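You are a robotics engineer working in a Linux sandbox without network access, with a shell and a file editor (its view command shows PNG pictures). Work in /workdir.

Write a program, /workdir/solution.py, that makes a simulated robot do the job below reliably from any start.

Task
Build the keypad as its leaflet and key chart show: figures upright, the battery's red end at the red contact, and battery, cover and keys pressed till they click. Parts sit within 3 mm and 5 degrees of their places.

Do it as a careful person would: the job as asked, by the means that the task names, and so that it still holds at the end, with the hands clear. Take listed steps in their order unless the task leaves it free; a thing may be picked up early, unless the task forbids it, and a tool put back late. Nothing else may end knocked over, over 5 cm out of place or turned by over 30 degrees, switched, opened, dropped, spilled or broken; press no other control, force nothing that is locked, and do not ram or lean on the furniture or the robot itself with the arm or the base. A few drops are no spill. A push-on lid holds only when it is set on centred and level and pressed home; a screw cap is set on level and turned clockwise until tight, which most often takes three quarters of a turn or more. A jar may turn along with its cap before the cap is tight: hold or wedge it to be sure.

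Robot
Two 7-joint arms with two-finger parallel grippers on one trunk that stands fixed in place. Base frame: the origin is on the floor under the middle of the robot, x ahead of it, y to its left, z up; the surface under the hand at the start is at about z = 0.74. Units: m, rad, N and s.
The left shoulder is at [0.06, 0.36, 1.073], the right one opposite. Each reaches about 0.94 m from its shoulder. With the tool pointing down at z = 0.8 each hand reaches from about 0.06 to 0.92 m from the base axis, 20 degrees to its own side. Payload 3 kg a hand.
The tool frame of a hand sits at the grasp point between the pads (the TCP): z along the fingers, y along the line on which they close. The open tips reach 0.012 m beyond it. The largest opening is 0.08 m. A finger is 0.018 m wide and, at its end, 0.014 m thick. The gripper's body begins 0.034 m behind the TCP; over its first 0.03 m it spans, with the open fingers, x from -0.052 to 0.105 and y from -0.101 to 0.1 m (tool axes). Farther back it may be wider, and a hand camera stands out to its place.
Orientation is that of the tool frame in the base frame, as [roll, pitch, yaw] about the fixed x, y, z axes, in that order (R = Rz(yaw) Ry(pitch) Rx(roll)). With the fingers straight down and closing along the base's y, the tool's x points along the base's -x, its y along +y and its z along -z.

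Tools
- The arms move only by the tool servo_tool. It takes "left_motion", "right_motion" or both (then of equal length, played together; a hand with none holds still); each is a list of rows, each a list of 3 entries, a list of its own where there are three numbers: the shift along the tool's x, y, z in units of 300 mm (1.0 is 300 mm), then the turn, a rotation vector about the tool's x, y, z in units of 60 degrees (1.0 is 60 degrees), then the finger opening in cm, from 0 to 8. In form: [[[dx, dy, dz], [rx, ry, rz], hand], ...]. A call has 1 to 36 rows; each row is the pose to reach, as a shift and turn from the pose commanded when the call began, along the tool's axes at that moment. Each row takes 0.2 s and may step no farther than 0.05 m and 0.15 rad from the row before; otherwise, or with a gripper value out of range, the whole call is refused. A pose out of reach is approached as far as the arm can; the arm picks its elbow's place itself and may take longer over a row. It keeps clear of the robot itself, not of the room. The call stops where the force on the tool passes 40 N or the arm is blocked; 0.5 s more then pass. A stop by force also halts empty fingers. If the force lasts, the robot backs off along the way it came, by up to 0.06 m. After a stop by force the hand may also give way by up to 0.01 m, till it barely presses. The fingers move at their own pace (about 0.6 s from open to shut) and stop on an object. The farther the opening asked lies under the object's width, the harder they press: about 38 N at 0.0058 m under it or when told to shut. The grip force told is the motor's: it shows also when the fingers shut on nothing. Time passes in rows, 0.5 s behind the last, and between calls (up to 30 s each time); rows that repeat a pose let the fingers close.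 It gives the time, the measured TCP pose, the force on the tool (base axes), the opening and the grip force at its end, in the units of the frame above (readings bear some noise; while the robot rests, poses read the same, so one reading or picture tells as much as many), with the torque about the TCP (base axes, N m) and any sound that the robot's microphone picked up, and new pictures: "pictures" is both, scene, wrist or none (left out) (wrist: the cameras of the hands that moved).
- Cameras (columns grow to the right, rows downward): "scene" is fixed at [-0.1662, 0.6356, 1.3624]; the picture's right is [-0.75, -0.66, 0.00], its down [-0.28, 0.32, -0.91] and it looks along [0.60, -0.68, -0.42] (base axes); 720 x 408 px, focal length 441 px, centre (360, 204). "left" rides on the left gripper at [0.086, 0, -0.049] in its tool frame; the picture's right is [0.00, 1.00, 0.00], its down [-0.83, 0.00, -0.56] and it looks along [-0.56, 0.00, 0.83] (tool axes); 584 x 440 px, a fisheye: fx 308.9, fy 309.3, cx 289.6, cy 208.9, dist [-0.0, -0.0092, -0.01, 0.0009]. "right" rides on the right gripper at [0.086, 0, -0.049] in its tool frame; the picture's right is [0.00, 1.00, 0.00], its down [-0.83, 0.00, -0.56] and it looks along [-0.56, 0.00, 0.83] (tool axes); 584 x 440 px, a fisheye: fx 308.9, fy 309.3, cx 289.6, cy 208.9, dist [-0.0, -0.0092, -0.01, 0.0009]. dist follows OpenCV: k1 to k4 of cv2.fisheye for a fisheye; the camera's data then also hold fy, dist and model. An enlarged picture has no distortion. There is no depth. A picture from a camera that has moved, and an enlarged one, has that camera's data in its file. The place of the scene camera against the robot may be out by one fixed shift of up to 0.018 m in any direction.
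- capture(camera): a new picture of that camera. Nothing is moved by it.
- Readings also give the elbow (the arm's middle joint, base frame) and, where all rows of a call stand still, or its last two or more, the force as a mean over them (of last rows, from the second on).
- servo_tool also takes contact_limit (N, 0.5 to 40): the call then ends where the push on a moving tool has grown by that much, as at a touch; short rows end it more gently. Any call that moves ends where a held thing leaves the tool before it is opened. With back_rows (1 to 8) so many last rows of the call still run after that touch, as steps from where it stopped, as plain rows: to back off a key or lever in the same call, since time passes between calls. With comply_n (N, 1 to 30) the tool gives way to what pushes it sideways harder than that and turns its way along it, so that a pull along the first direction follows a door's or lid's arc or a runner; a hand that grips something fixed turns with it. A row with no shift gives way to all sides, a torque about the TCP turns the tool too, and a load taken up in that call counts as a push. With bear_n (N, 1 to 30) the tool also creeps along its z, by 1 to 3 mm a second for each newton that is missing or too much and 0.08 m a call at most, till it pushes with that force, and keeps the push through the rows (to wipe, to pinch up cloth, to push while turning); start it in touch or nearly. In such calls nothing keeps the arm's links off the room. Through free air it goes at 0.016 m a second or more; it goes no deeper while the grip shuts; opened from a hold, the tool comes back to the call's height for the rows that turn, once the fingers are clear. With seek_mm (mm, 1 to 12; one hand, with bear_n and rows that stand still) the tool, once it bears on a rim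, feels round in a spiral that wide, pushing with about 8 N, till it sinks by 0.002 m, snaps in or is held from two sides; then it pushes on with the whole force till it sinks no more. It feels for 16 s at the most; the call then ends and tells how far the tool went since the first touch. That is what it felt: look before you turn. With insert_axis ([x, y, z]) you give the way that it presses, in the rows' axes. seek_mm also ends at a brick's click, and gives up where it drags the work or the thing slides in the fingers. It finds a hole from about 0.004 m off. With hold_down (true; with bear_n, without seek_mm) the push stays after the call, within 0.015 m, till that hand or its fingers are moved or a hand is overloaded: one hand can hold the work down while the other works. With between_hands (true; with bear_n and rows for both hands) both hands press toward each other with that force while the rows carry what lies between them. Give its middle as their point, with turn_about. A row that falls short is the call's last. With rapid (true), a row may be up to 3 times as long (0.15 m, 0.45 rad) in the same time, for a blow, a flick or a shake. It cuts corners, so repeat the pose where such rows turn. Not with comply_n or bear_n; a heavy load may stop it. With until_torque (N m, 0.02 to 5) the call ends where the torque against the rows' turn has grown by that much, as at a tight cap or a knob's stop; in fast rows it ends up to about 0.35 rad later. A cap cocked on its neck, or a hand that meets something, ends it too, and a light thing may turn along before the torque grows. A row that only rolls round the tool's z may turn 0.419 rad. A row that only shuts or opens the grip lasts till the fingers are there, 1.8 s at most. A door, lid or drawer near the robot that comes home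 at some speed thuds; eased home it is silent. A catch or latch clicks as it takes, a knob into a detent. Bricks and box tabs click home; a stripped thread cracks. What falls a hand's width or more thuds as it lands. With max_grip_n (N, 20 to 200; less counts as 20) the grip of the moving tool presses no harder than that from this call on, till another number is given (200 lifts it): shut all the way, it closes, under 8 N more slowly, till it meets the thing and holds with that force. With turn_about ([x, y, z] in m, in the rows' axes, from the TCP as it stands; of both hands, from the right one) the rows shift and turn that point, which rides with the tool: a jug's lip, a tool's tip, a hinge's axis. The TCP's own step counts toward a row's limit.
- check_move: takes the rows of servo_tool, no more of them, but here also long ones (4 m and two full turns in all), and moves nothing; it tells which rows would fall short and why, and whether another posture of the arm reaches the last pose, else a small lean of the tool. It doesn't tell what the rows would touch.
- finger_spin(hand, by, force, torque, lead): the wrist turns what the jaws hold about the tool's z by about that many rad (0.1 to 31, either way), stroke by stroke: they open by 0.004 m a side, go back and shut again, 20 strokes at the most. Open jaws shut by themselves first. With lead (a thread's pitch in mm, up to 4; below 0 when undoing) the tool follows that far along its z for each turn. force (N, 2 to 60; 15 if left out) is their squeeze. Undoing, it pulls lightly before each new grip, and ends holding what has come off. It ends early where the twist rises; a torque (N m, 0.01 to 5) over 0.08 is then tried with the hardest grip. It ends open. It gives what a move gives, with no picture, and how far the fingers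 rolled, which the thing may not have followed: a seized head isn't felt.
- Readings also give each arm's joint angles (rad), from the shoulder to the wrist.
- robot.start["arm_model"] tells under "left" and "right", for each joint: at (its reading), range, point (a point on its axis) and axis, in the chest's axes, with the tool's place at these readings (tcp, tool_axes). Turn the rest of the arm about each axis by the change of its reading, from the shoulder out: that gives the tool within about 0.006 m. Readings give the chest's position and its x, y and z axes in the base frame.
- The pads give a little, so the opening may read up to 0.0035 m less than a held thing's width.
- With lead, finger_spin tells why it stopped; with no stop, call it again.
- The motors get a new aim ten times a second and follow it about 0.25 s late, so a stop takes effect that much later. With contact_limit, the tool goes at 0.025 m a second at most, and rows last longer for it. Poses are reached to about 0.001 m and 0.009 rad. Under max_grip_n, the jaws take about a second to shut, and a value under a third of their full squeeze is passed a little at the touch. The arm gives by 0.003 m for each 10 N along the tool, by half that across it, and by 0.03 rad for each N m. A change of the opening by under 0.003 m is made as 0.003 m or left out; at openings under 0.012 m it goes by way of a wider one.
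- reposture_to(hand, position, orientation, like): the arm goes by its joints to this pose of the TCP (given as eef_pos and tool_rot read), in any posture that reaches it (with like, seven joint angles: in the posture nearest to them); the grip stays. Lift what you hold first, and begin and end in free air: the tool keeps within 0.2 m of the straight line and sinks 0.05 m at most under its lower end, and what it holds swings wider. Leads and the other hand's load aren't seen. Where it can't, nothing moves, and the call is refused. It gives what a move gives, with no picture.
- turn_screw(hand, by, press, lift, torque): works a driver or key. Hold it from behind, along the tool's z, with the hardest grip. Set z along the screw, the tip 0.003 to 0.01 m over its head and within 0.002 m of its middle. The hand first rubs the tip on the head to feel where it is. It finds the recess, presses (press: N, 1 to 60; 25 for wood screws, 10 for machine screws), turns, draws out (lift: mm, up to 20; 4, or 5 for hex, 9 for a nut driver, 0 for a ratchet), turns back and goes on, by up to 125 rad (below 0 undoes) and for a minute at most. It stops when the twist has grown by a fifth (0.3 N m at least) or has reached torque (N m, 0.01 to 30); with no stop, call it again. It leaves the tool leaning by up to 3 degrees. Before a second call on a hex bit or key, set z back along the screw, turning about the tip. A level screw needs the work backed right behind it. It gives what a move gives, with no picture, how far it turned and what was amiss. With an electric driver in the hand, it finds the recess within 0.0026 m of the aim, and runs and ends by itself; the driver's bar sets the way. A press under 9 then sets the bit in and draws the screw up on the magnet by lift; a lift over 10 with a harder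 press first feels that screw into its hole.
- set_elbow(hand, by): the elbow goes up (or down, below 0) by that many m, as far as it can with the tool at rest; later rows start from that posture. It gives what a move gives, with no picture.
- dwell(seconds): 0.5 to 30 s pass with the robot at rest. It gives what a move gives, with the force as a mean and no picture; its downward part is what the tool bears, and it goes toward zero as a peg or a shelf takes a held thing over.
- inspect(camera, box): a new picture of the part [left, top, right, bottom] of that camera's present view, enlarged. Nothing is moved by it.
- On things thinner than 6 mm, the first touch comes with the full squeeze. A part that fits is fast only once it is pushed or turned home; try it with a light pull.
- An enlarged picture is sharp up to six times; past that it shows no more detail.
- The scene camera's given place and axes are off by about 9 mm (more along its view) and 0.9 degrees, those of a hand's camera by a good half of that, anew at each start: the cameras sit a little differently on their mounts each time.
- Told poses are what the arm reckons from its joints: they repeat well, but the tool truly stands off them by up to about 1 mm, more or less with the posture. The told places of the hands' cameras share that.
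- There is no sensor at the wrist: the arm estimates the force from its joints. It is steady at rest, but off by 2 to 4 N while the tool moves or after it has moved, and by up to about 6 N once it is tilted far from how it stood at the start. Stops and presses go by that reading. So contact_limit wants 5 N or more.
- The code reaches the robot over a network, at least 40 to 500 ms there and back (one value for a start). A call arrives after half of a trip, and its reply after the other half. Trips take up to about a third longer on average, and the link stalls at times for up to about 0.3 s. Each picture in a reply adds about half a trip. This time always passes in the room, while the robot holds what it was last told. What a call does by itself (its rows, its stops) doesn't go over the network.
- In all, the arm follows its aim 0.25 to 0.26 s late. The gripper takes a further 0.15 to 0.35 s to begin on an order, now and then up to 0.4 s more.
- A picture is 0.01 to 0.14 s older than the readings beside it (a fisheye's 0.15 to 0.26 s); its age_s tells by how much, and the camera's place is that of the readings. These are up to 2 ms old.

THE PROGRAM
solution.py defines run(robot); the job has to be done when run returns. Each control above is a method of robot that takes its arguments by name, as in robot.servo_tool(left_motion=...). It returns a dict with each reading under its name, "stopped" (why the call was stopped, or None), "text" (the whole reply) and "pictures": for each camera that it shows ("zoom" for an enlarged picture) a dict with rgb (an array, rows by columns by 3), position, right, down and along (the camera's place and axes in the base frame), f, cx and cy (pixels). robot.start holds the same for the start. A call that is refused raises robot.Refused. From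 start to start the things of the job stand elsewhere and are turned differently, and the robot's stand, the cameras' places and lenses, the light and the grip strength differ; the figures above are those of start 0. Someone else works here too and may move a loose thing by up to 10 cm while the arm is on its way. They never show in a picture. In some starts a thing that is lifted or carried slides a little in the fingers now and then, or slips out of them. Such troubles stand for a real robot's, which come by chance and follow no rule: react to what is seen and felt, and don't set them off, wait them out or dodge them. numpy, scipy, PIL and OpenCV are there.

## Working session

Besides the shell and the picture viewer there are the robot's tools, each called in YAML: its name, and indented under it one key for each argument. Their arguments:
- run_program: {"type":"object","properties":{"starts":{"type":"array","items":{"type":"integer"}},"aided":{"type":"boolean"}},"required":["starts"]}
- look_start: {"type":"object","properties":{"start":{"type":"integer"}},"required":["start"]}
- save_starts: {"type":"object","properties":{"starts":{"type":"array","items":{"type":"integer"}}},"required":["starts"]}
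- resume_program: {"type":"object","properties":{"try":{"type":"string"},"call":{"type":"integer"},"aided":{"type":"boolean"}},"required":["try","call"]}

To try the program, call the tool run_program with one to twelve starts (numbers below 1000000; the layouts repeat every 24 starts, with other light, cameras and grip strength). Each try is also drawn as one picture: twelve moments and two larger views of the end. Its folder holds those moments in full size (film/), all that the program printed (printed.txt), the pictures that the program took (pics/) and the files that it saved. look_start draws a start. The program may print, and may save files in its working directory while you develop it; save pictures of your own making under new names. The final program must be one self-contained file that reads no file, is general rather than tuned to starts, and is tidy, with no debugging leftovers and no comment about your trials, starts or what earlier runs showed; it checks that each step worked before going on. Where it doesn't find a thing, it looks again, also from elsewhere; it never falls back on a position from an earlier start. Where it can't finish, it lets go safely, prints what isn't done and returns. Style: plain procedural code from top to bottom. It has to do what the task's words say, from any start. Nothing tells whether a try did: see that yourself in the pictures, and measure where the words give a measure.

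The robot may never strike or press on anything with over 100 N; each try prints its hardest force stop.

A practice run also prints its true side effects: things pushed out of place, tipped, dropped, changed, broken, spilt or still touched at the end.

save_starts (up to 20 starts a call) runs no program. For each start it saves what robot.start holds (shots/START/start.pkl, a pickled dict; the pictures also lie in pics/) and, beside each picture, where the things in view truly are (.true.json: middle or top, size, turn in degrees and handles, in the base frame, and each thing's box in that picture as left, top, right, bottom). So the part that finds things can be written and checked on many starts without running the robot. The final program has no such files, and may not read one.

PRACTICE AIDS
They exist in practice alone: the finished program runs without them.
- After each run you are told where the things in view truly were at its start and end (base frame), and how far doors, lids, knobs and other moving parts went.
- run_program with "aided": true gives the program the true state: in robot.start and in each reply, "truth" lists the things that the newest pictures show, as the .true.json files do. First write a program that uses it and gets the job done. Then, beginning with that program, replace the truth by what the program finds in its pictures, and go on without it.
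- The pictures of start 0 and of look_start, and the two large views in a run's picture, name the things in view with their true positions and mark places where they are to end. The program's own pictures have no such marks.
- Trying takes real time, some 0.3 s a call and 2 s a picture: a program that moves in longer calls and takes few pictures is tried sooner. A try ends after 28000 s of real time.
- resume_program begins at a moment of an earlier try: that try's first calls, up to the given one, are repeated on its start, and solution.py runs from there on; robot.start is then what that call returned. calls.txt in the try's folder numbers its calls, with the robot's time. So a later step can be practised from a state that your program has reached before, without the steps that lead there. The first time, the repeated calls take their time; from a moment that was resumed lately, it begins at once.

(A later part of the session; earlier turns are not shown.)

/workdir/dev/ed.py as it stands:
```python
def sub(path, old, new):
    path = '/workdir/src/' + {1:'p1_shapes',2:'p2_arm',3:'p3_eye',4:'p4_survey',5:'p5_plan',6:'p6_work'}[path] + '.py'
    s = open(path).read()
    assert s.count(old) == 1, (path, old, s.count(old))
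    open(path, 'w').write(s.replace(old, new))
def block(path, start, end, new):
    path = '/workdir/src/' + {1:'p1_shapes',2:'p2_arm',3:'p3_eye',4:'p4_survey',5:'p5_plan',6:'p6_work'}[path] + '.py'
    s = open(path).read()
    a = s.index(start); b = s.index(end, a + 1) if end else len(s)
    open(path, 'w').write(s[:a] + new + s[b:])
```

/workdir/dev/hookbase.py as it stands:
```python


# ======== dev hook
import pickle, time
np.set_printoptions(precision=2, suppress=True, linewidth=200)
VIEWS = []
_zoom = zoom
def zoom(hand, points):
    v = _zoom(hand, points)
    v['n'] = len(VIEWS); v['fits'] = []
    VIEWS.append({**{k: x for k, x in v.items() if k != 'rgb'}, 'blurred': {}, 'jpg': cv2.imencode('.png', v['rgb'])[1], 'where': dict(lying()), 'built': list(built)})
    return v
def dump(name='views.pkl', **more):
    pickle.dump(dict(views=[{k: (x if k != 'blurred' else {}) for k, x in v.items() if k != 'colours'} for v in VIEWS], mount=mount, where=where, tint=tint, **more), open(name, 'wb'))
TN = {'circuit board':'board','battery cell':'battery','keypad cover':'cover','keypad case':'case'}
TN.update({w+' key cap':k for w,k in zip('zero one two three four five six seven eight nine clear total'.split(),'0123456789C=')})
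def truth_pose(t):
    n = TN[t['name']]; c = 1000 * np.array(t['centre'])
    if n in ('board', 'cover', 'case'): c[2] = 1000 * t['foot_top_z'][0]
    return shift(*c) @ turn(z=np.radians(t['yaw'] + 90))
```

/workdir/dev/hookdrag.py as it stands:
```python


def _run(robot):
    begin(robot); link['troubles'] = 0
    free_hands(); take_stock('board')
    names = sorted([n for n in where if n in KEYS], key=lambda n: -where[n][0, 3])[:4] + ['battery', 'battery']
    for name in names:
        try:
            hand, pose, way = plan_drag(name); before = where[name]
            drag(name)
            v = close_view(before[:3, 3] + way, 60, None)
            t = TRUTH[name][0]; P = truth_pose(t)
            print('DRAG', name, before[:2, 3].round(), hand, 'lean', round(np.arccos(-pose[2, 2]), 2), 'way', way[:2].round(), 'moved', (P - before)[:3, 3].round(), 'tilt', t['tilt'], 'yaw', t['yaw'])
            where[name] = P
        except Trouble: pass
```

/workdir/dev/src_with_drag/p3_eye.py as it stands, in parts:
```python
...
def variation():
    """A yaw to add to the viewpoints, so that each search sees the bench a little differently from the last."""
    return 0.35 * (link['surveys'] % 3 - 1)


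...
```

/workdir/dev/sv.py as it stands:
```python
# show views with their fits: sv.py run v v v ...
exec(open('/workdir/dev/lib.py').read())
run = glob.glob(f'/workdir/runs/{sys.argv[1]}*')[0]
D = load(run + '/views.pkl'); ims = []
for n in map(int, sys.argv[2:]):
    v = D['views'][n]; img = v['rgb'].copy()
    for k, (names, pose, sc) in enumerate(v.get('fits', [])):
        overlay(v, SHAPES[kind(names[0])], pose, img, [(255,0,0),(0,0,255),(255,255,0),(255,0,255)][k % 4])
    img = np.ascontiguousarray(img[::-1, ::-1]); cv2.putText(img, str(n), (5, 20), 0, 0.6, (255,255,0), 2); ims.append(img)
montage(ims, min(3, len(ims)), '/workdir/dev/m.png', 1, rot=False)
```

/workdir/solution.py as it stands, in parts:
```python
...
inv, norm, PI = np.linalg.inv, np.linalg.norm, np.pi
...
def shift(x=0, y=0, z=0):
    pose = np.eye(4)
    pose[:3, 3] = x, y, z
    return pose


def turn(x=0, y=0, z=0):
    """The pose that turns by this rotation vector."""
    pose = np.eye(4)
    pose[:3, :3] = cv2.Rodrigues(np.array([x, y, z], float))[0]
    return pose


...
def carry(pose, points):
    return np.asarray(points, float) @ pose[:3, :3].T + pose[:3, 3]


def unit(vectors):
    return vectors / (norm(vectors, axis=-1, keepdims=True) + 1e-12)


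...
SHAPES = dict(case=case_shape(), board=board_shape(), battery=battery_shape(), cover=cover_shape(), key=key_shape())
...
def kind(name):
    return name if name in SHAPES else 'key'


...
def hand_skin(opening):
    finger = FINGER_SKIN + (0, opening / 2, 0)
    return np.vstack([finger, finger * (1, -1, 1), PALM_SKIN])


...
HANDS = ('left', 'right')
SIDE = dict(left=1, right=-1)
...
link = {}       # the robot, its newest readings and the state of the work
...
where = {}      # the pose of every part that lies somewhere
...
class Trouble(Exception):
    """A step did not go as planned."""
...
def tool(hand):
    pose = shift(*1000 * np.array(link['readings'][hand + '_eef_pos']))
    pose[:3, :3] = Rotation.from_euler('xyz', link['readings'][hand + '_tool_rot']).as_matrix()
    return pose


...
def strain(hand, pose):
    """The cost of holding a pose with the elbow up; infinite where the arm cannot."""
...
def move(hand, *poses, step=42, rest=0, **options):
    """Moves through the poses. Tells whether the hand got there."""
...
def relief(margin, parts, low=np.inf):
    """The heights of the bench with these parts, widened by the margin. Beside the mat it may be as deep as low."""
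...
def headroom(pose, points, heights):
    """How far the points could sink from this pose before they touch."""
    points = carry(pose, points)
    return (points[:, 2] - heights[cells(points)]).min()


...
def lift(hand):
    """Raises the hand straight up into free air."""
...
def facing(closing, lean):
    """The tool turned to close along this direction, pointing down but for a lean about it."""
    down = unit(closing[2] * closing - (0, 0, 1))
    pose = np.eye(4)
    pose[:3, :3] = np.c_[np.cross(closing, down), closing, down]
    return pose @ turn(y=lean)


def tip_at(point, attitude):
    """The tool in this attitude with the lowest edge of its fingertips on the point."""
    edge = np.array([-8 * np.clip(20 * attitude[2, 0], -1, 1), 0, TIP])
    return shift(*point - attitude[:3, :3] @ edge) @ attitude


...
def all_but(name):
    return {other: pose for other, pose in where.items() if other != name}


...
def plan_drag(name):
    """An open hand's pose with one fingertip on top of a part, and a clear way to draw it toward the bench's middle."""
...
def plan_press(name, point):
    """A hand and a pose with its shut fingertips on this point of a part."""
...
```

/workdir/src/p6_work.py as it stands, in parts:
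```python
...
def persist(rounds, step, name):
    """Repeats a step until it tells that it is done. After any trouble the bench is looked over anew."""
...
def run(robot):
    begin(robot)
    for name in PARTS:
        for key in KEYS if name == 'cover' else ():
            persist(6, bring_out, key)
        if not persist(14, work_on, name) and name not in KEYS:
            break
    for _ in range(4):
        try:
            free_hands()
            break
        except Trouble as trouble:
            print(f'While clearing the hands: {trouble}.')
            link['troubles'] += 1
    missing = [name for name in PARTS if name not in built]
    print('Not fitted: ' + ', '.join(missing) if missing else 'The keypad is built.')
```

```bash
cd /workdir; cp dev/src_with_drag/*.py src/; cat > /tmp/e.py <<'EOF'
exec(open('dev/ed.py').read())
block(5, "def plan_drag(name):", "def plan_press(name, point):", '''def plan_drag(name):
    """An open hand's pose with one fingertip on top of a part, and a clear way to draw it toward the bench's front.

    Ways along the line of the jaws are best: on those a key does not tip under the finger.
    """
    points, heights, spread = carry(where[name], SHAPES[kind(name)]['skin']), relief(2, all_but(name)), hand_skin(80)
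    crest = points[points[:, 2] > points[:, 2].max() - 3]
    middle, nearest, options = crest.mean(axis=0), crest[crest[:, 0] < crest[:, 0].min() + 9].mean(axis=0), []
    ways = [length * turn(z=yaw)[:3, 0] for length in (15, 30, 45) for yaw in np.arange(24) * PI / 12]
    ways = [way for way in ways if all(headroom(shift(*way * k / 4), points, heights) > -5 for k in (1, 2, 3, 4))]
    for hand, yaw, lean in product(HANDS, np.arange(36) * PI / 18, np.arange(-13, 14) * 0.08):
        for (extra, top), side in product(enumerate((middle, nearest)), (-47, 47)):
            pose, aim = tip_at(top, facing(turn(z=yaw)[:3, 1], lean)) @ shift(y=side), (500, 300 * SIDE[hand])
            cost = strain(hand, pose) + abs(lean) + extra
            for way in ways if cost < np.inf and headroom(pose, spread, heights) > 2 else ():
                askew = 1 - abs(unit(way) @ pose[:3, 1])
                options.append((cost + norm((middle + way)[:2] - aim) / 15 + 5 * askew, hand, pose, way))
    for _, hand, pose, way in sorted(options, key=lambda option: option[0]):
        path = [shift(*way * k / 4) @ pose for k in (4, 3, 2, 1)]
        if strain(hand, path[0]) < np.inf and all(headroom(step, spread, heights) > 2 for step in path):
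            return hand, pose, way
    raise Trouble(f'no way to get at {name}')


''')
block(6, "        move(hand, tool(hand), rest=3, bear_n", "    lift(hand)\n    link['unsure']", '''        pressing = shift(z=-1.5) @ tool(hand)
        move(hand, pressing, shift(*way) @ pressing, step=2.2, contact_limit=14)
''')
EOF
python3 /tmp/e.py; (python3 dev/t41.py 0 > /tmp/a.txt 2>&1 & python3 dev/t41.py 1 > /tmp/b.txt 2>&1; wait); cat /tmp/a.txt /tmp/b.txt; sed -i "s/\[:4\] + \['battery', 'battery'\]/[:4] * 2 + ['battery']/" dev/hookdrag.py; cat src/p*.py dev/hookbase.py dev/hooklog.py dev/hookdrag.py > solution.py; echo "MAXT = 8" >> solution.py
```

```text
0 1 [915.  76.] | l lean 0.64 st 715 tw -1.8 way [-22.  39.] 1s | OK
2 8 [914. -59.] | r lean 0.72 st 716 tw 2.0 way [ -0. -45.] 1s | OK
3 8 [896. -34.] | r lean 0.80 st 711 tw 1.3 way [-32. -32.] 1s | OK
10 battery [906.  44.] | NO PLAN
11 8 [893. -14.] | r lean 0.64 st 716 tw 1.8 way [-39. -22.] 1s | OK
18 3 [912.   7.] | NO PLAN
20 battery [915. -62.] | r lean 0.56 st 712 tw 1.6 way [-23. -39.] 1s | OK
20 battery [907. -20.] | r lean 0.56 st 712 tw 1.8 way [-23. -39.] 1s | OK
21 battery [879. 295.] | l lean 0.00 st 693 tw 2.3 way [-45.   0.] 1s | OK
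040_start103 battery [920. 356.] | l lean 0.00 st 712 tw 2.2 way [-45.   0.] 1s | OK
2 8 [916. -72.] | r lean 0.56 st 716 tw 1.8 way [-23. -39.] 1s | OK
3 = [904.  47.] | l lean 0.56 st 715 tw -1.6 way [-22.  39.] 1s | OK
5 6 [ 917. -346.] | r lean 0.24 st 715 tw -2.5 way [-43.  12.] 1s | OK
10 battery [891.  42.] | l lean 0.56 st 712 tw -1.6 way [-22.  39.] 1s | OK
12 3 [875.   2.] | l lean 0.56 st 713 tw -1.5 way [-22.  39.] 1s | OK
19 7 [904. 404.] | l lean 0.08 st 716 tw 2.3 way [-45.   0.] 1s | OK
20 battery [908.   3.] | r lean 0.80 st 712 tw 1.7 way [-15. -26.] 1s | r lean 0.56 st 706 tw 1.8 way [-12. -43.] 1s | OK
20 battery [916. -55.] | r lean 0.80 st 716 tw 2.0 way [ -0. -45.] 1s | OK
21 = [909.  47.] | l lean 0.72 st 713 tw -1.8 way [-22.  39.] 1s | OK
038_start84 3 [913.  25.] | NO PLAN
```

run_program:
  starts: [108,109]
  aided: true

```text
start 108: the program ran to its end; ended at 438 s after 155 calls; force stops 0; side effects: none; picture: runs/044_start108/film.png
truly, at the start (base frame, m): circuit board middle [0.816, 0.175, 0.77], turned -90.0 degrees; battery cell middle [0.712, 0.259, 0.756], turned -142.0 degrees; keypad cover middle [0.815, -0.165, 0.76], turned -90.0 degrees; seven key cap middle [0.823, 0.264, 0.756], turned -59.0 degrees; eight key cap middle [0.753, -0.076, 0.756], turned -142.0 degrees; nine key cap middle [0.605, 0.034, 0.756], turned 155.0 degrees; four key cap middle [0.8, -0.26, 0.756], turned -48.0 degrees; five key cap middle [0.913, 0.168, 0.756], turned 89.0 degrees; six key cap middle [0.57, -0.142, 0.756], turned -159.0 degrees; one key cap middle [0.607, -0.091, 0.756], turned -168.0 degrees; two key cap middle [0.608, 0.139, 0.756], turned -161.0 degrees; three key cap middle [0.89, -0.062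, 0.756], turned -129.0 degrees; zero key cap middle [0.635, -0.135, 0.756], turned -88.0 degrees; clear key cap middle [0.713, 0.142, 0.756], turned 152.0 degrees; total key cap middle [0.589, 0.085, 0.756], turned -30.0 degrees; peg middle [0.62, 0.37, 0.746], turned -6.0 degrees
truly, at the end (base frame, m): circuit board middle [0.816, 0.175, 0.77], turned -90.0 degrees; battery cell middle [0.694, 0.262, 0.756], turned -142.0 degrees; keypad cover middle [0.815, -0.165, 0.76], turned -90.0 degrees; seven key cap middle [0.792, 0.262, 0.76], turned -107.0 degrees; eight key cap middle [0.753, -0.076, 0.756], turned -142.0 degrees; nine key cap middle [0.605, 0.034, 0.756], turned 155.0 degrees; four key cap middle [0.745, -0.273, 0.756], turned -70.0 degrees; six key cap middle [0.57, -0.142, 0.756], turned -159.0 degrees; one key cap middle [0.607, -0.091, 0.756], turned -168.0 degrees; two key cap middle [0.608, 0.139, 0.756], turned -161.0 degrees; three key cap middle [0.886, -0.075, 0.756], turned -120.0 degrees; zero key cap middle [0.635, -0.135, 0.756], turned -88.0 degrees; clear key cap middle [0.713, 0.142, 0.756], turned 152.0 degrees; total key cap middle [0.589, 0.085, 0.756], turned -30.0 degrees; peg middle [0.62, 0.37, 0.746], turned -6.0 degrees; peg middle [0.62, 0.435, 0.746], turned 8.0 degrees
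DRAG 5 [914. 166.] left lean 0.56 way [-8. 29.] moved [-8. 24. -2.] tilt 0 yaw 87.0
DRAG 3 [890. -63.] right lean 0.48 way [-45.   0.] moved [ 1.  2. -2.] tilt 0 yaw -121.0
DRAG 7 [824. 262.] left lean 0.0 way [-43.  12.] moved [-32.  -0.   1.] tilt 65 yaw -108.0
DRAG 4 [ 800. -261.] right lean 0.0 way [-45.   0.] moved [-31.  -7.   1.] tilt 90 yaw -90.0
DRAG 5 [906. 190.] left lean 0.64 way [ 0. 45.] moved [0. 1. 0.] tilt 0 yaw 88.0
DRAG 3 [891. -61.] right lean 0.64 way [ -8. -29.] moved [ -5. -14.   0.] tilt 0 yaw -120.0
DRAG 7 [792. 262.] left lean 0.0 way [-45.   0.] moved [0. 0. 0.] tilt 66 yaw -108.0
DRAG 4 [ 769. -268.] right lean 0.0 way [-43. -12.] moved [-24.  -5.  -2.] tilt 180 yaw -70.0
DRAG battery [713. 258.] left lean 0.0 way [-43.  12.] moved [-19.   4.  -2.] tilt 113 yaw -142.0
built 1 real 344 views 46 {'servo': (106, 232), 'inspe': (46, 43), 'set_e': (3, 2)} swivel 46 cpu 67

start 109: the program ran to its end; ended at 421 s after 140 calls; force stops 0; side effects: none; picture: runs/044_start109/film.png
truly, at the start (base frame, m): circuit board middle [0.816, 0.325, 0.77], turned -90.0 degrees; battery cell middle [0.606, 0.359, 0.756], turned -156.0 degrees; keypad cover middle [0.831, -0.048, 0.76], turned 138.0 degrees; seven key cap middle [0.696, 0.463, 0.756], turned -150.0 degrees; eight key cap middle [0.701, -0.072, 0.756], turned 116.0 degrees; nine key cap middle [0.906, 0.147, 0.756], turned 22.0 degrees; four key cap middle [0.566, -0.002, 0.756], turned -166.0 degrees; five key cap middle [0.855, 0.244, 0.756], turned 126.0 degrees; six key cap middle [0.625, -0.049, 0.756], turned -73.0 degrees; one key cap middle [0.571, 0.449, 0.756], turned 6.0 degrees; two key cap middle [0.851, 0.456, 0.756], turned 5.0 degrees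; three key cap middle [0.867, 0.106, 0.756], turned -27.0 degrees; zero key cap middle [0.582, -0.163, 0.756], turned 85.0 degrees; clear key cap middle [0.613, 0.307, 0.756], turned 172.0 degrees; total key cap middle [0.603, 0.097, 0.756], turned -37.0 degrees; peg middle [0.62, -0.22, 0.746], turned 5.0 degrees
truly, at the end (base frame, m): circuit board middle [0.816, 0.325, 0.77], turned -90.0 degrees; battery cell middle [0.58, 0.343, 0.756], turned -156.0 degrees; keypad cover middle [0.831, -0.048, 0.76], turned 138.0 degrees; seven key cap middle [0.696, 0.463, 0.756], turned -150.0 degrees; eight key cap middle [0.701, -0.072, 0.756], turned 116.0 degrees; nine key cap middle [0.854, 0.203, 0.756], turned 22.0 degrees; four key cap middle [0.566, -0.002, 0.756], turned -166.0 degrees; five key cap middle [0.797, 0.25, 0.756], turned 122.0 degrees; six key cap middle [0.625, -0.049, 0.756], turned -73.0 degrees; one key cap middle [0.571, 0.449, 0.756], turned 6.0 degrees; two key cap middle [0.801, 0.432, 0.756], turned -150.0 degrees; three key cap middle [0.862, 0.113, 0.756], turned -43.0 degrees; zero key cap middle [0.582, -0.163, 0.756], turned 85.0 degrees; clear key cap middle [0.613, 0.307, 0.756], turned 172.0 degrees; total key cap middle [0.603, 0.097, 0.756], turned -37.0 degrees; peg middle [0.62, 0.52, 0.746], turned -6.0 degrees
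DRAG 9 [906. 147.] left lean 0.56 way [-32.  32.] moved [-27.  28.  -1.] tilt 0 yaw 21.0
DRAG 3 [867. 106.] left lean 0.32 way [-22.  39.] moved [-5.  7. -1.] tilt 0 yaw -39.0
DRAG 5 [855. 244.] left lean 0.0 way [-43.  12.] moved [-34.   9.  -1.] tilt 0 yaw 126.0
DRAG 2 [850. 456.] left lean 0.0 way [-39. -22.] moved [-28. -12.   2.] tilt 90 yaw 30.0
DRAG 9 [879. 175.] left lean 0.24 way [-32.  32.] moved [-25.  28.   0.] tilt 0 yaw 22.0
DRAG 3 [862. 113.] left lean 0.56 way [-12.  43.] moved [0. 0. 0.] tilt 0 yaw -43.0
DRAG 5 [821. 253.] left lean 0.0 way [-45.   0.] moved [-24.  -3.   0.] tilt 0 yaw 122.0
DRAG 2 [822. 444.] left lean 0.0 way [-39. -22.] moved [-21. -12.  -3.] tilt 180 yaw -150.0
DRAG battery [606. 359.] left lean 0.0 way [-39. -22.] moved [-26. -16.  -0.] tilt 0 yaw -156.0
built 1 real 340 views 44 {'servo': (94, 232), 'inspe': (44, 47), 'set_e': (2, 2)} swivel 55 cpu 59
```

```bash
cd /workdir; cat > /tmp/e.py <<'EOF'
exec(open('dev/ed.py').read())
sub(5, "Ways along the line of the jaws are best: on those a key does not tip under the finger.", "Ways along the line of the jaws are best, since across it a leaning fingertip slides off.")
sub(5, "cost = strain(hand, pose) + abs(lean) + extra\n            for way in ways if", "cost = strain(hand, pose) + abs(lean) + extra + variation() * side / 20\n            for way in ways if")
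sub(6, "persist(6, bring_out, key)", "persist(9, bring_out, key)")
EOF
python3 /tmp/e.py; grep -n "swivel" runs/040_start108/log.txt | cut -c1-200 | head -20; grep -n -B3 -A3 "swivel -\?1[0-9][0-9]" runs/040_start108/log.txt | cut -c1-220 | head -30; tail -14 runs/040_start108/log.txt | cut -c1-220
```

```text
38:[ 140    290s]     ~ servo_tool right swivel -62 [ 0.02  1.36  0.67  0.84 -1.02  0.58 -2.68] [888. -64. 833.] dt 3
40:[ 142    291s]     ~ servo_tool right swivel -64 [ 0.03  1.38  0.68  0.82 -1.01  0.6  -2.71] [887. -64. 831.] dt 1
41:[ 143    292s]     ~ servo_tool right swivel -65 [ 0.03  1.38  0.68  0.81 -1.01  0.61 -2.7 ] [888. -64. 832.] dt 1
42:[ 144    293s]     ~ servo_tool right swivel -65 [ 0.03  1.38  0.68  0.81 -1.    0.6  -2.71] [888. -64. 831.] dt 1
43:[ 145    296s]     ~ servo_tool right swivel -127 [ 0.13  1.58  0.67  0.55 -0.96  0.6  -2.8 ] [889. -64. 770.] dt 3
44:[ 146    297s]     ~ servo_tool right swivel -113 [ 0.12  1.57  0.66  0.57 -0.97  0.59 -2.79] [888. -64. 770.] dt 1
45:[ 147    298s]     ~ servo_tool right swivel -121 [ 0.13  1.58  0.67  0.55 -0.95  0.6  -2.8 ] [888. -63. 770.] dt 1
46:[ 148    299s]     ~ servo_tool right swivel -121 [ 0.12  1.57  0.67  0.56 -0.96  0.59 -2.81] [889. -64. 771.] dt 1
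47:[ 149    300s]     ~ servo_tool right swivel -121 [ 0.12  1.57  0.67  0.56 -0.96  0.59 -2.81] [889. -64. 771.] dt 1
48:[ 150    302s]     ~ servo_tool right swivel -61 [ 0.03  1.35  0.66  0.83 -0.98  0.6  -2.71] [888. -64. 836.] dt 2
116:[ 358    634s]     ~ servo_tool left swivel 70 [-0.01  1.48  0.55  0.72 -1.07  0.53 -2.45] [911. 166. 770.] dt 3
117:[ 359    636s]     ~ servo_tool left swivel 71 [-0.02  1.48  0.56  0.72 -1.06  0.53 -2.46] [911. 166. 769.] dt 1
118:[ 360    636s]     ~ servo_tool left swivel 70 [-0.01  1.47  0.56  0.72 -1.06  0.55 -2.45] [910. 167. 770.] dt 1
119:[ 361    638s]     ~ servo_tool left swivel 71 [-0.01  1.48  0.55  0.72 -1.07  0.54 -2.44] [912. 168. 770.] dt 1
120:[ 362    639s]     ~ servo_tool left swivel 71 [-0.01  1.48  0.55  0.72 -1.07  0.54 -2.44] [912. 168. 770.] dt 1
40-[ 142    291s]     ~ servo_tool right swivel -64 [ 0.03  1.38  0.68  0.82 -1.01  0.6  -2.71] [887. -64. 831.] dt 1
41-[ 143    292s]     ~ servo_tool right swivel -65 [ 0.03  1.38  0.68  0.81 -1.01  0.61 -2.7 ] [888. -64. 832.] dt 1
42-[ 144    293s]     ~ servo_tool right swivel -65 [ 0.03  1.38  0.68  0.81 -1.    0.6  -2.71] [888. -64. 831.] dt 1
43:[ 145    296s]     ~ servo_tool right swivel -127 [ 0.13  1.58  0.67  0.55 -0.96  0.6  -2.8 ] [889. -64. 770.] dt 3
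44:[ 146    297s]     ~ servo_tool right swivel -113 [ 0.12  1.57  0.66  0.57 -0.97  0.59 -2.79] [888. -64. 770.] dt 1
45:[ 147    298s]     ~ servo_tool right swivel -121 [ 0.13  1.58  0.67  0.55 -0.95  0.6  -2.8 ] [888. -63. 770.] dt 1
46:[ 148    299s]     ~ servo_tool right swivel -121 [ 0.12  1.57  0.67  0.56 -0.96  0.59 -2.81] [889. -64. 771.] dt 1
47:[ 149    300s]     ~ servo_tool right swivel -121 [ 0.12  1.57  0.67  0.56 -0.96  0.59 -2.81] [889. -64. 771.] dt 1
48-[ 150    302s]     ~ servo_tool right swivel -61 [ 0.03  1.35  0.66  0.83 -0.98  0.6  -2.71] [888. -64. 836.] dt 2
49-[ 150    302s]  put_down (right, <[ 654.1 -206.   772.8] [   0. -148.   -0.]>, 34.23)
50-[ 157    318s]   = examine_key ([ 653.5 -206.8  757.9]) (3, <[ 653.3 -206.8  757. ] [ -0.  -0. 121.]>) sc [0.95, 0.95] v44 err [-0.7 -1.8  1. ] [-0.  -0.2 -0.2] tilt 0
[ 583    938s]  = look_at_seat (C, left) None clicked
[ 583    938s] pick (=, {hand: left, grip: <[ 0.  -0.1 14.3] [-127. -127.   -0.]>, width: 18.00, opening: 25.00, cost: 0.60})
[ 585    942s]  = look_again (left, =) None <[589.2  84.2 758.4] [-1. -0. 60.]>sc [0.99] v118err [ 0.2 -0.8  2.4] [-0.4 -0.5  0.1] tilt 0
[ 593    952s] place (left, 18.00)
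[ 595    956s]  = watch (left, left, <[ 0.1 -0.2 14. ] [-127. -127.    0.]>) 0.13 [-0.06 -0.03 24.51  1.26 -0.8  -0.28]sc [0.74, 0.72] v119err [ 0.8 -1.   1.4] [ 1.  -0.7 -0.1] tilt 1
[ 602    962s]  = watch (left, left, <[ 0.1 -0.2 14. ] [-127. -127.    0.]>) 2.84 [ 0.71 -2.5   9.92 10.53  0.1  -0.48]sc [0.58, 0.71, 0.71] v120err [ 0.3 -2.4 -1.2] [10.1  0.3 -1.3] tilt 1
[ 606    966s]  = watch (left, left, <[ 0.1 -0.2 14. ] [-127. -127.    0.]>) 2.54 [ -0.78   2.19  14.98 -10.81   0.33   0.53]sc [0.88, 0.65, 0.65] v121err [ 0.1 -0.2  2.1] [-11.    0.4  -0.3] tilt 12
[ 606    966s]     SLID = [0.51 0.01 1.22] tilt 12 open 17.4 seen [-0.15  0.04 -0.81]
[ 609    969s]  = watch (left, left, <[ 0.1 -0.2 14. ] [-127. -127.    0.]>) 0.28 [ 0.1   0.25 13.22 -0.61  0.03  0.06]sc [0.65, 0.7] v122err [-0.2 -0.6  2.2] [-0.9  0.1  0.3] tilt 1
[ 613    973s] = look_at_seat (=, left) None [ 0.2  -0.19  1.02  0.23  0.08 -0.46]sc [0.7, 0.87] v123err [-0.4 -0.9  1.2] [-0.1  0.3 -0.2] tilt 0
[ 613    973s] press (=, (0, 0, 7.40), 20)
[ 615    978s]    * servo_tool 8 (left hand): the force on the tool changed by as much as w ['heard: snap'] {'left': ([671.8, -22.4, 819.5], 0.0)}
[ 616    978s]  = look_at_seat (=, left) None clicked
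The keypad is built.
```

```bash
cd /workdir; grep -n -A16 "place (left, 20.00)\|place (left, 18.00)" runs/040_start101/log.txt | grep -B12 -A3 "cannot be lined" | cut -c1-230 | head -24; python3 dev/sv.py 040_start108 119 120 121; cp dev/m.png /tmp/m1.png; python3 dev/sv.py 040_start101 129 130 131; python3 -c "
import cv2, numpy as np
cv2.imwrite('/workdir/dev/m.png', cv2.resize(np.vstack([cv2.imread('/tmp/m1.png'), cv2.imread('/workdir/dev/m.png')]), None, fx=0.85, fy=0.85, interpolation=cv2.INTER_AREA))"
```

```text
183-[ 599   1015s]    * servo_tool 9 (left hand): the force on the tool changed by as much as w ['heard: snap'] {'left': ([670.4, -45.1, 817.5], 0.0)}
184-[ 600   1016s]  = look_at_seat (C, left) None clicked
185-[ 600   1016s] pick (=, {hand: left, grip: <[-0.1  0.  14.3] [ -0. 180.  -0.]>, width: 20.00, opening: 30.00, cost: 0.00})
186-[ 604   1025s]  = look_again (left, =) None <[628.3  68.2 755.9] [   0.    0. -174.]>sc [0.79, 0.79] v128err [-0.7 -0.8 -0.1] [ 0.1 -0.3  1.4] tilt 0
187:[ 613   1037s] place (left, 20.00)
188-[ 616   1044s]  = watch (left, left, <[ 0.4 -0.1 14.2] [ -1. 180.  -0.]>) 1.18 [-1.1   0.41 26.91  0.95  0.19 -0.05]sc [0.48, 0.85, 0.72] v129err [ 0.2 -0.3 -0.2] [ 1.   0.1 -0.7] tilt 1
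189-[ 622   1050s]  = watch (left, left, <[ 0.4 -0.1 14.2] [ -1. 180.  -0.]>) 0.73 [ 0.43  0.42 13.22  0.04  0.27  0.58]sc [0.49, 0.82, 0.73] v130err [-0.5 -0.3 -0.1] [ 0.1  0.2 -0.4] tilt 1
190-[ 626   1054s]  = watch (left, left, <[ 0.4 -0.1 14.2] [ -1. 180.  -0.]>) 1.27 [ 0.06 -1.27 13.42  0.02  0.73 -0.02]sc [0.54, 0.91, 0.72] v131err [-0.8 -0.2  0.8] [0.1 0.7 0. ] tilt 1
191-[ 630   1058s]  = watch (left, left, <[ 0.4 -0.1 14.2] [ -1. 180.  -0.]>) 1.96 [ 1.88  0.48 11.12 -0.49  0.25  0.06]sc [0.61, 0.73] v132err [ 1.1 -0.1 -1.2] [-0.4  0.2  0.1] tilt 1
192-[ 634   1061s]  = watch (left, left, <[ 0.4 -0.1 14.2] [ -1. 180.  -0.]>) 2.06 [-2.03 -0.19 14.55  0.28 -0.09 -0.1 ]sc [0.55, 0.86, 0.73] v133err [-0.9  0.1  0.2] [ 0.3 -0.1 -0.1] tilt 2
193-[ 634   1061s]     SLID = [ 1.13 -0.19 -2.35] tilt 2 open 19.3 seen [ 1.99 -0.09 -2.53]
194-[ 638   1065s]  = watch (left, left, <[ 0.4 -0.1 14.2] [ -1. 180.  -0.]>) 2.21 [ 2.2  -0.11 11.12 -0.39  0.31  0.01]sc [0.58, 0.71] v134err [ 0.3  0.1 -1.1] [-0.3  0.3  0.1] tilt 1
195-[ 641   1068s]  !! = cannot be lined up sc [] v134
196-Looking again: = cannot be lined up.
197-[ 643   1070s] put_down (left, <[636.5  65.9 771. ] [  -0. -180.    0.]>, 27.30)
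198-[ 650   1082s]  = examine_key ([636.   65.5 756.5]) (=, <[635.5  65.6 756.2] [ 0.  0. -0.]>) sc [0.99, 0.99] v135 err [-0.5 -0.4  0.2] [ 0.1  0.  -0.2] tilt 0
199-[ 652   1087s] take_stock (=)
```

View /workdir/dev/m.png

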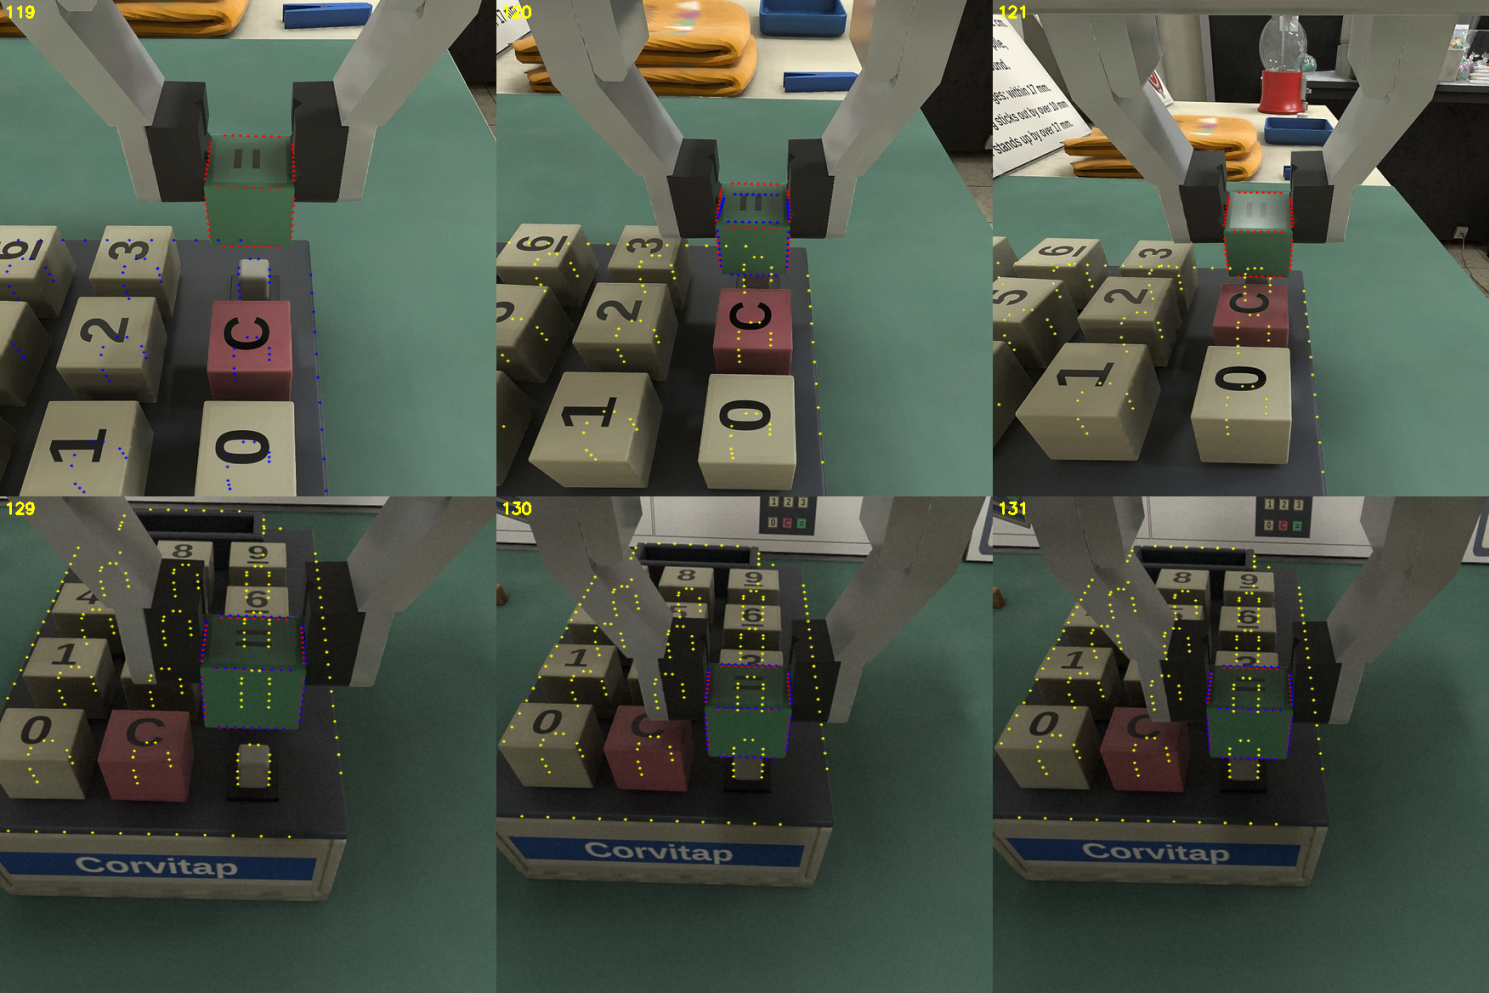

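```bash
cd /workdir; ls; ls runs | tail -5; wc -l src/*.py; cat dev/mk.sh; awk 'length > 120' src/*.py
```

```text
dev
pics
runs
shots
solution.py
src
start0
042_start84
043_start103
043_start84
044_start108
044_start109
  260 src/p1_shapes.py
  287 src/p2_arm.py
  271 src/p3_eye.py
  337 src/p4_survey.py
  181 src/p5_plan.py
  304 src/p6_work.py
 1640 total
#!/bin/bash
cd /workdir; cat src/p*.py dev/hookbase.py dev/hooklog.py > solution.py; echo "MAXT = ${1:-2}" >> solution.py; python3 -c "import ast;ast.parse(open('solution.py').read())" && echo ok
```

```bash
cd /workdir; cat src/p6*.py
```

```text
# ------------------------------------------------------------------------------ handling the parts

AIM_FROM = dict(board=14, battery=14, cover=10, key=13)      # how high over its seat a part is lined up
PRESS_ON = dict(battery=[(0, 0, 7)], cover=[(-7, 0, 20), (24, 0, 20), (-38, 0, 20)], key=[(0, 0, 7.4)])


def look_again(hand, name):
    """Measures a lying part from where the hand is, and makes sure that it is that part, that way round."""
    view = zoom(hand, outline(name, 9))
    found = measure(view, name, KNOWN)
    if found and name == 'battery':
        where[name] = levelled(where[name])
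        found = red_end_shows([view], where[name])
    if found and name in KEYS:
        figure, where[name] = read_figure([view], where[name])
        found = figure in (name, None)
    if not found:
        del where[name]
        raise Trouble(f'{name} does not lie as it did')


def pick(name, hold):
    """Takes the part up. Tells False, with nothing touched, if it lies otherwise than the hold was planned for."""
    hand, planned = hold['hand'], where[name]
    jaws[hand] = hold['opening']
    park(OTHER[hand])
    travel(hand, hover(hand, planned @ hold['approach']))
    look_again(hand, name)
    if not near(planned, where[name], 3, 0.1):
        return False
    goal = where[name] @ hold['approach']
    settle(hand, hover(hand, goal))
    if feel(hand, goal, step=8):
        settle(hand, goal)
    if not near(tool(hand), goal, 2.5, 0.03):
        raise Trouble(f'the fingers met something on their way to {name}')
    set_jaws(hand, 0)
    if not 9 < opening(hand) < hold['width'] + 4:
        set_jaws(hand, hold['opening'])
        raise Trouble(f'the fingers did not shut on {name}')
    held[hand] = name, hold['grip'] @ inv(goal) @ tool(hand)
    del where[name]
    lift(hand)
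    return True


def let_go(hand, width):
    name = held[hand][0]
    where[name] = lying()[name]
    del held[hand]
    set_jaws(hand, width)
    lift(hand)


def put_down(hand, goal, width):
    """Sets the hand's load on the mat and measures it there."""
    name = held[hand][0]
    travel(hand, hover(hand, goal))
    feel(hand, goal, step=8)
    let_go(hand, width)
    where[name] = fallen(name, where[name])[0]
    if kind(name) == 'key':
        figure, pose = examine_key(where.pop(name)[:3, 3])
        if pose is None:
            raise Trouble(f'{name} is not where it was put down')
        where[figure or name] = pose


def drag(name):
    """Draws a part that cannot be gripped a little way into the open, under a fingertip."""
    hand, pose, way = plan_drag(name)
    jaws[hand] = 80
    park(OTHER[hand])
    travel(hand, hover(hand, pose))
    if not feel(hand, shift(z=-8) @ pose, 6, step=3) and near(tool(hand), pose, 5, 0.05):
        pressing = shift(z=-1.5) @ tool(hand)
        move(hand, pressing, shift(*way) @ pressing, step=2.2, contact_limit=14)
    lift(hand)
    link['unsure'] = True


def set_aside(name):
    """Moves a part to where it is easier to take, turning it toward upright; or, if it is hemmed in, a neighbour."""
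    apart = {other: norm(where[other][:2, 3] - where[name][:2, 3]) for other in where if other not in built}
    for other, search in product(sorted(apart, key=apart.get)[:4], (PLAIN, AWKWARD)):
        if apart[other] > 130 or other in BIG and search is AWKWARD:
            continue
        plan = plan_aside(other, list(islice(holds(other, search=search), 150)))
        if plan:
            hold, goal = plan
            if pick(other, hold):
                put_down(hold['hand'], goal, hold['opening'])
            return
    drag(name)


def seek(name):
    """For a part not found: turns over a key whose figure could not be read, or else has a new search made."""
    unread = [other for other in where if other not in PARTS + BIG]
    if not unread or name not in KEYS:
        raise Trouble(f'{name} has not been found')
    set_aside(unread[0])


def bring_out(name):
    """Tells True if a key lies where the finished keypad will not shut it in, and else takes a step toward that."""
    if name not in where:
        seek(name)
    elif at_its_turn(name, lambda key: next(holds(key), None)):
        return True
    else:
        set_aside(name)
    return False


def watch(eye, hand, taken):
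    """Measures the hand's load, which may have slid from the grip taken, and what it is to sit on, in one picture.

    Gives how far sideways the load is from its seat.
    """
    name, grip = held[hand]
    base, form = SEATS[name][0], dict(SHAPES[kind(name)], edges=MARKS[kind(name)])
    around = outline(base) if name in BIG else carry(seat(name), corners((-45, 45, -45, 45, -8, 0)))
    view, unmoved = zoom(eye, np.vstack([outline(name), around])), tool(hand) @ inv(taken)
    slack, play = (IN_HAND, 1.5) if eye == hand else (8 * IN_HAND, 4)
    pose, score = best_fit([view], form, [unmoved], slack, [name], tool(hand), 12)
    if score < FIRM[kind(name)] or not near(pose, unmoved, play, 0.08):
        slides = product((0, -3, 3, -6, 6), (0, -3, 3, 6), (0, -0.2, 0.2, -0.4, 0.4))
        guesses = [tool(hand) @ shift(x, 0, z + 8) @ turn(y=y) @ shift(z=-8) @ inv(grip) for x, z, y in slides]
        pose, score = best_fit([view], form, [pose] + guesses, np.maximum(slack, 2 * IN_HAND), [name], tool(hand), 12)
    if score < SURE[kind(name)]:
        raise Trouble(f'{name} is not to be seen in the hand')
    held[hand] = name, inv(levelled(pose) if name == 'battery' else pose) @ tool(hand)
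    if not measure(view, base, KNOWN):
        raise Trouble(f'the {base} is not where it was')
    points = corners(form['bounds']) * (1, 1, 0)
    return norm((carry(lying()[name], points) - carry(seat(name), points))[:, :2], axis=1).max()


def line_up(eye, hand, taken, width):
    """Brings the hand's load just over its seat."""
    name = held[hand][0]
    for _ in range(6):
        error = watch(eye, hand, taken)
        goal = shift(z=AIM_FROM[kind(name)]) @ seat(name) @ held[hand][1]
        if strain(hand, goal) == np.inf or room_at_seat(name, held[hand][1], width, relief(1, where)) < -2.5:
            raise Trouble(f'{name} has slid too far in the fingers')
        if error < (1 if name in BIG else 0.6) and abs(goal - tool(hand))[2, 3] < 3:
            return
        if tool(hand)[2, 3] > goal[2, 3] + 3:
            settle(hand, at_height(goal, tool(hand)[2, 3]))
            if not feel(hand, goal):
                raise Trouble(f'{name} met something over its seat')
        settle(hand, goal)
    if error > 2:
        raise Trouble(f'{name} cannot be lined up')


def place(hand, width):
    """Lowers the hand's load onto its seat and lets go. If it catches, it is tried by another view or a bit aside."""
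    name, taken = held[hand]
    travel(hand, hover(hand, seat(name) @ taken))
    eye = OTHER[hand] if name in BIG else hand
    for yaw, aside in ((1, 0), (1.9, 0), (0.3, 1), (1.4, -1)):
        if name in BIG:
            jaws[eye] = 80
            look_from([eye], carry(lying()[name], MARKS[name][::7, :3]), 280, yaw * SIDE[hand], names=list(lying()))
        line_up(eye, hand, taken, width)
        room = room_at_seat(name, held[hand][1], width, relief(1, where))
        lowest = -6 if name == 'battery' else max(0.5, LET_GO[kind(name)] - max(0, room - 0.9))
        settle(hand, tool(hand) @ shift(x=aside))
        goal = shift(z=lowest) @ seat(name) @ held[hand][1] @ shift(x=aside)
        feel(hand, goal, 18 if name == 'battery' else 9, step=2)
        short = lying()[name][2, 3] - seat(name)[2, 3] - LET_GO[kind(name)]
        if name in clicked or short < (3.5 if name == 'battery' else 1.3):
            return let_go(hand, width + 5)
        lift(hand)
    raise Trouble(f'{name} does not go onto its seat')


def look_at_seat(name, hand):
    """Measures a part that was let go over its seat, and what it sits on. A small part that has clicked is home."""
    base, where[name] = SEATS[name][0], seat(name)
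    if name in BIG:
        hand = look_from([hand], seat(name)[:3, 3], 240, 0, names=list(where))
        view, slack, tilts = zoom(hand, outline(base)), LOOSE, np.vstack([np.zeros(3), np.eye(3), -np.eye(3)]) / 10
    elif name not in clicked:
        around = carry(seat(name), corners((-40, 40, -40, 40, -8, 15)))
        view, slack, tilts = zoom(hand, around), SEATED, np.zeros((1, 3))
    else:
        return
    found = name == 'cover' or measure(view, base, KNOWN)
    guesses = [shift(z=z) @ seat(name) @ turn(*tilt) for z in (0, 2, 5, 8) for tilt in tilts]
    if not (found and measure(view, name, slack, guesses)) or name not in BIG and not on_seat(name, 9):
        del where[name]
        raise Trouble(f'{name} is not to be seen on its seat')


def press(name, point, force):
    """Presses on a part with shut fingers."""
    hand, pose = plan_press(name, point)
    jaws[hand] = 0
    park(OTHER[hand])
    travel(hand, hover(hand, pose))
    feel(hand, shift(z=-force - 5) @ pose, force, step=3)
    lift(hand)
    look_at_seat(name, hand)


def work_on(name):
    """Takes one step toward getting a part home, and tells whether it is."""
    for earlier in PARTS[:min(3, PARTS.index(name))]:
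        if earlier not in built:
            work_on(earlier)
            return False
    link['fitting'] = name
    if name not in clicked and name not in where:
        seek(name)
        return False
    if name not in clicked and not on_seat(name, LET_GO[kind(name)] + 2.2):
        strays = [other for other, pose in all_but(name).items()
                  if other not in (*built, *clicked) and within(name, seat(name), pose[:2, 3], 8)]
        hold = None if strays else plan_direct(name)
        if hold is None:
            set_aside(strays[0] if strays else name)
        if hold is None or not pick(name, hold):
            return False
        place(hold['hand'], hold['width'])
        look_at_seat(name, hold['hand'])
    for force, point in zip((28 if name == 'cover' else 20, 32, 36), 3 * PRESS_ON.get(kind(name), [])):
        if name not in clicked and on_seat(name, 9):
            press(name, point, force)
    if name in clicked or on_seat(name, 2.2 if name == 'board' else 0.8):
        where[name] = where[name] if name in BIG and name in where else seat(name)
        built.append(name)
    return name in built


def free_hands():
    """Takes the empty hands out of the way and puts down what the others hold."""
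    for hand in HANDS[::(-1) ** link['troubles']]:
        if jaws[hand] == 0:
            set_jaws(hand, 0)
        if hand in held and opening(hand) < 9:
            del held[hand]
        if hand not in held and jaws[hand] == 0 and opening(hand) > 3:     # a part that slipped hangs on by some corner
            feel(hand, shift(z=-100) @ tool(hand))
            set_jaws(hand, opening(hand) + 8)
        if hand not in held:
            park(hand)
    for hand, (name, grip) in list(held.items()):
        plan = plan_aside(name, [dict(hand=hand, grip=grip, opening=opening(hand) + 8, cost=0)])
        put_down(hand, plan[1] if plan else shift(z=-150) @ tool(hand), opening(hand) + 8)
        park(hand)


def begin(robot):
    start = robot.start
    link.update(robot=robot, readings=start, lens=start['pictures'], chest=1000 * np.array(start['chest position']),
                fitting=None, surveys=0, calibrated=[], unsure=True)
    for hand in HANDS:
        picture = start['pictures'][hand]
        lens = shift(*1000 * np.array(picture['position']))
        lens[:3, :3] = Rotation.from_matrix(np.c_[picture['right'], picture['down'], picture['along']]).as_matrix()
        mount[hand], jaws[hand] = inv(tool(hand)) @ lens, 80
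    bench.update(level=745, mat=(shift(z=745), np.zeros((1, 6))), rests=[], clutter=np.zeros(MAP[2:], np.float32))
    built.append('case')


def persist(rounds, step, name):
    """Repeats a step until it tells that it is done. After any trouble the bench is looked over anew."""
    link['troubles'] = 0
    for _ in range(rounds):
        try:
            if link['unsure']:
                free_hands()
                take_stock(name)
                link['unsure'] = False
            if step(name):
                return True
        except Trouble as trouble:
            print(f'Looking again: {trouble}.')
            link.update(unsure=True, troubles=link['troubles'] + 1)
    return False


def run(robot):
    begin(robot)
    for name in PARTS:
        for key in KEYS if name == 'cover' else ():
            persist(9, bring_out, key)
        if not persist(14, work_on, name) and name not in KEYS:
            break
    for _ in range(4):
        try:
            free_hands()
            break
        except Trouble as trouble:
            print(f'While clearing the hands: {trouble}.')
            link['troubles'] += 1
    missing = [name for name in PARTS if name not in built]
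    print('Not fitted: ' + ', '.join(missing) if missing else 'The keypad is built.')
```

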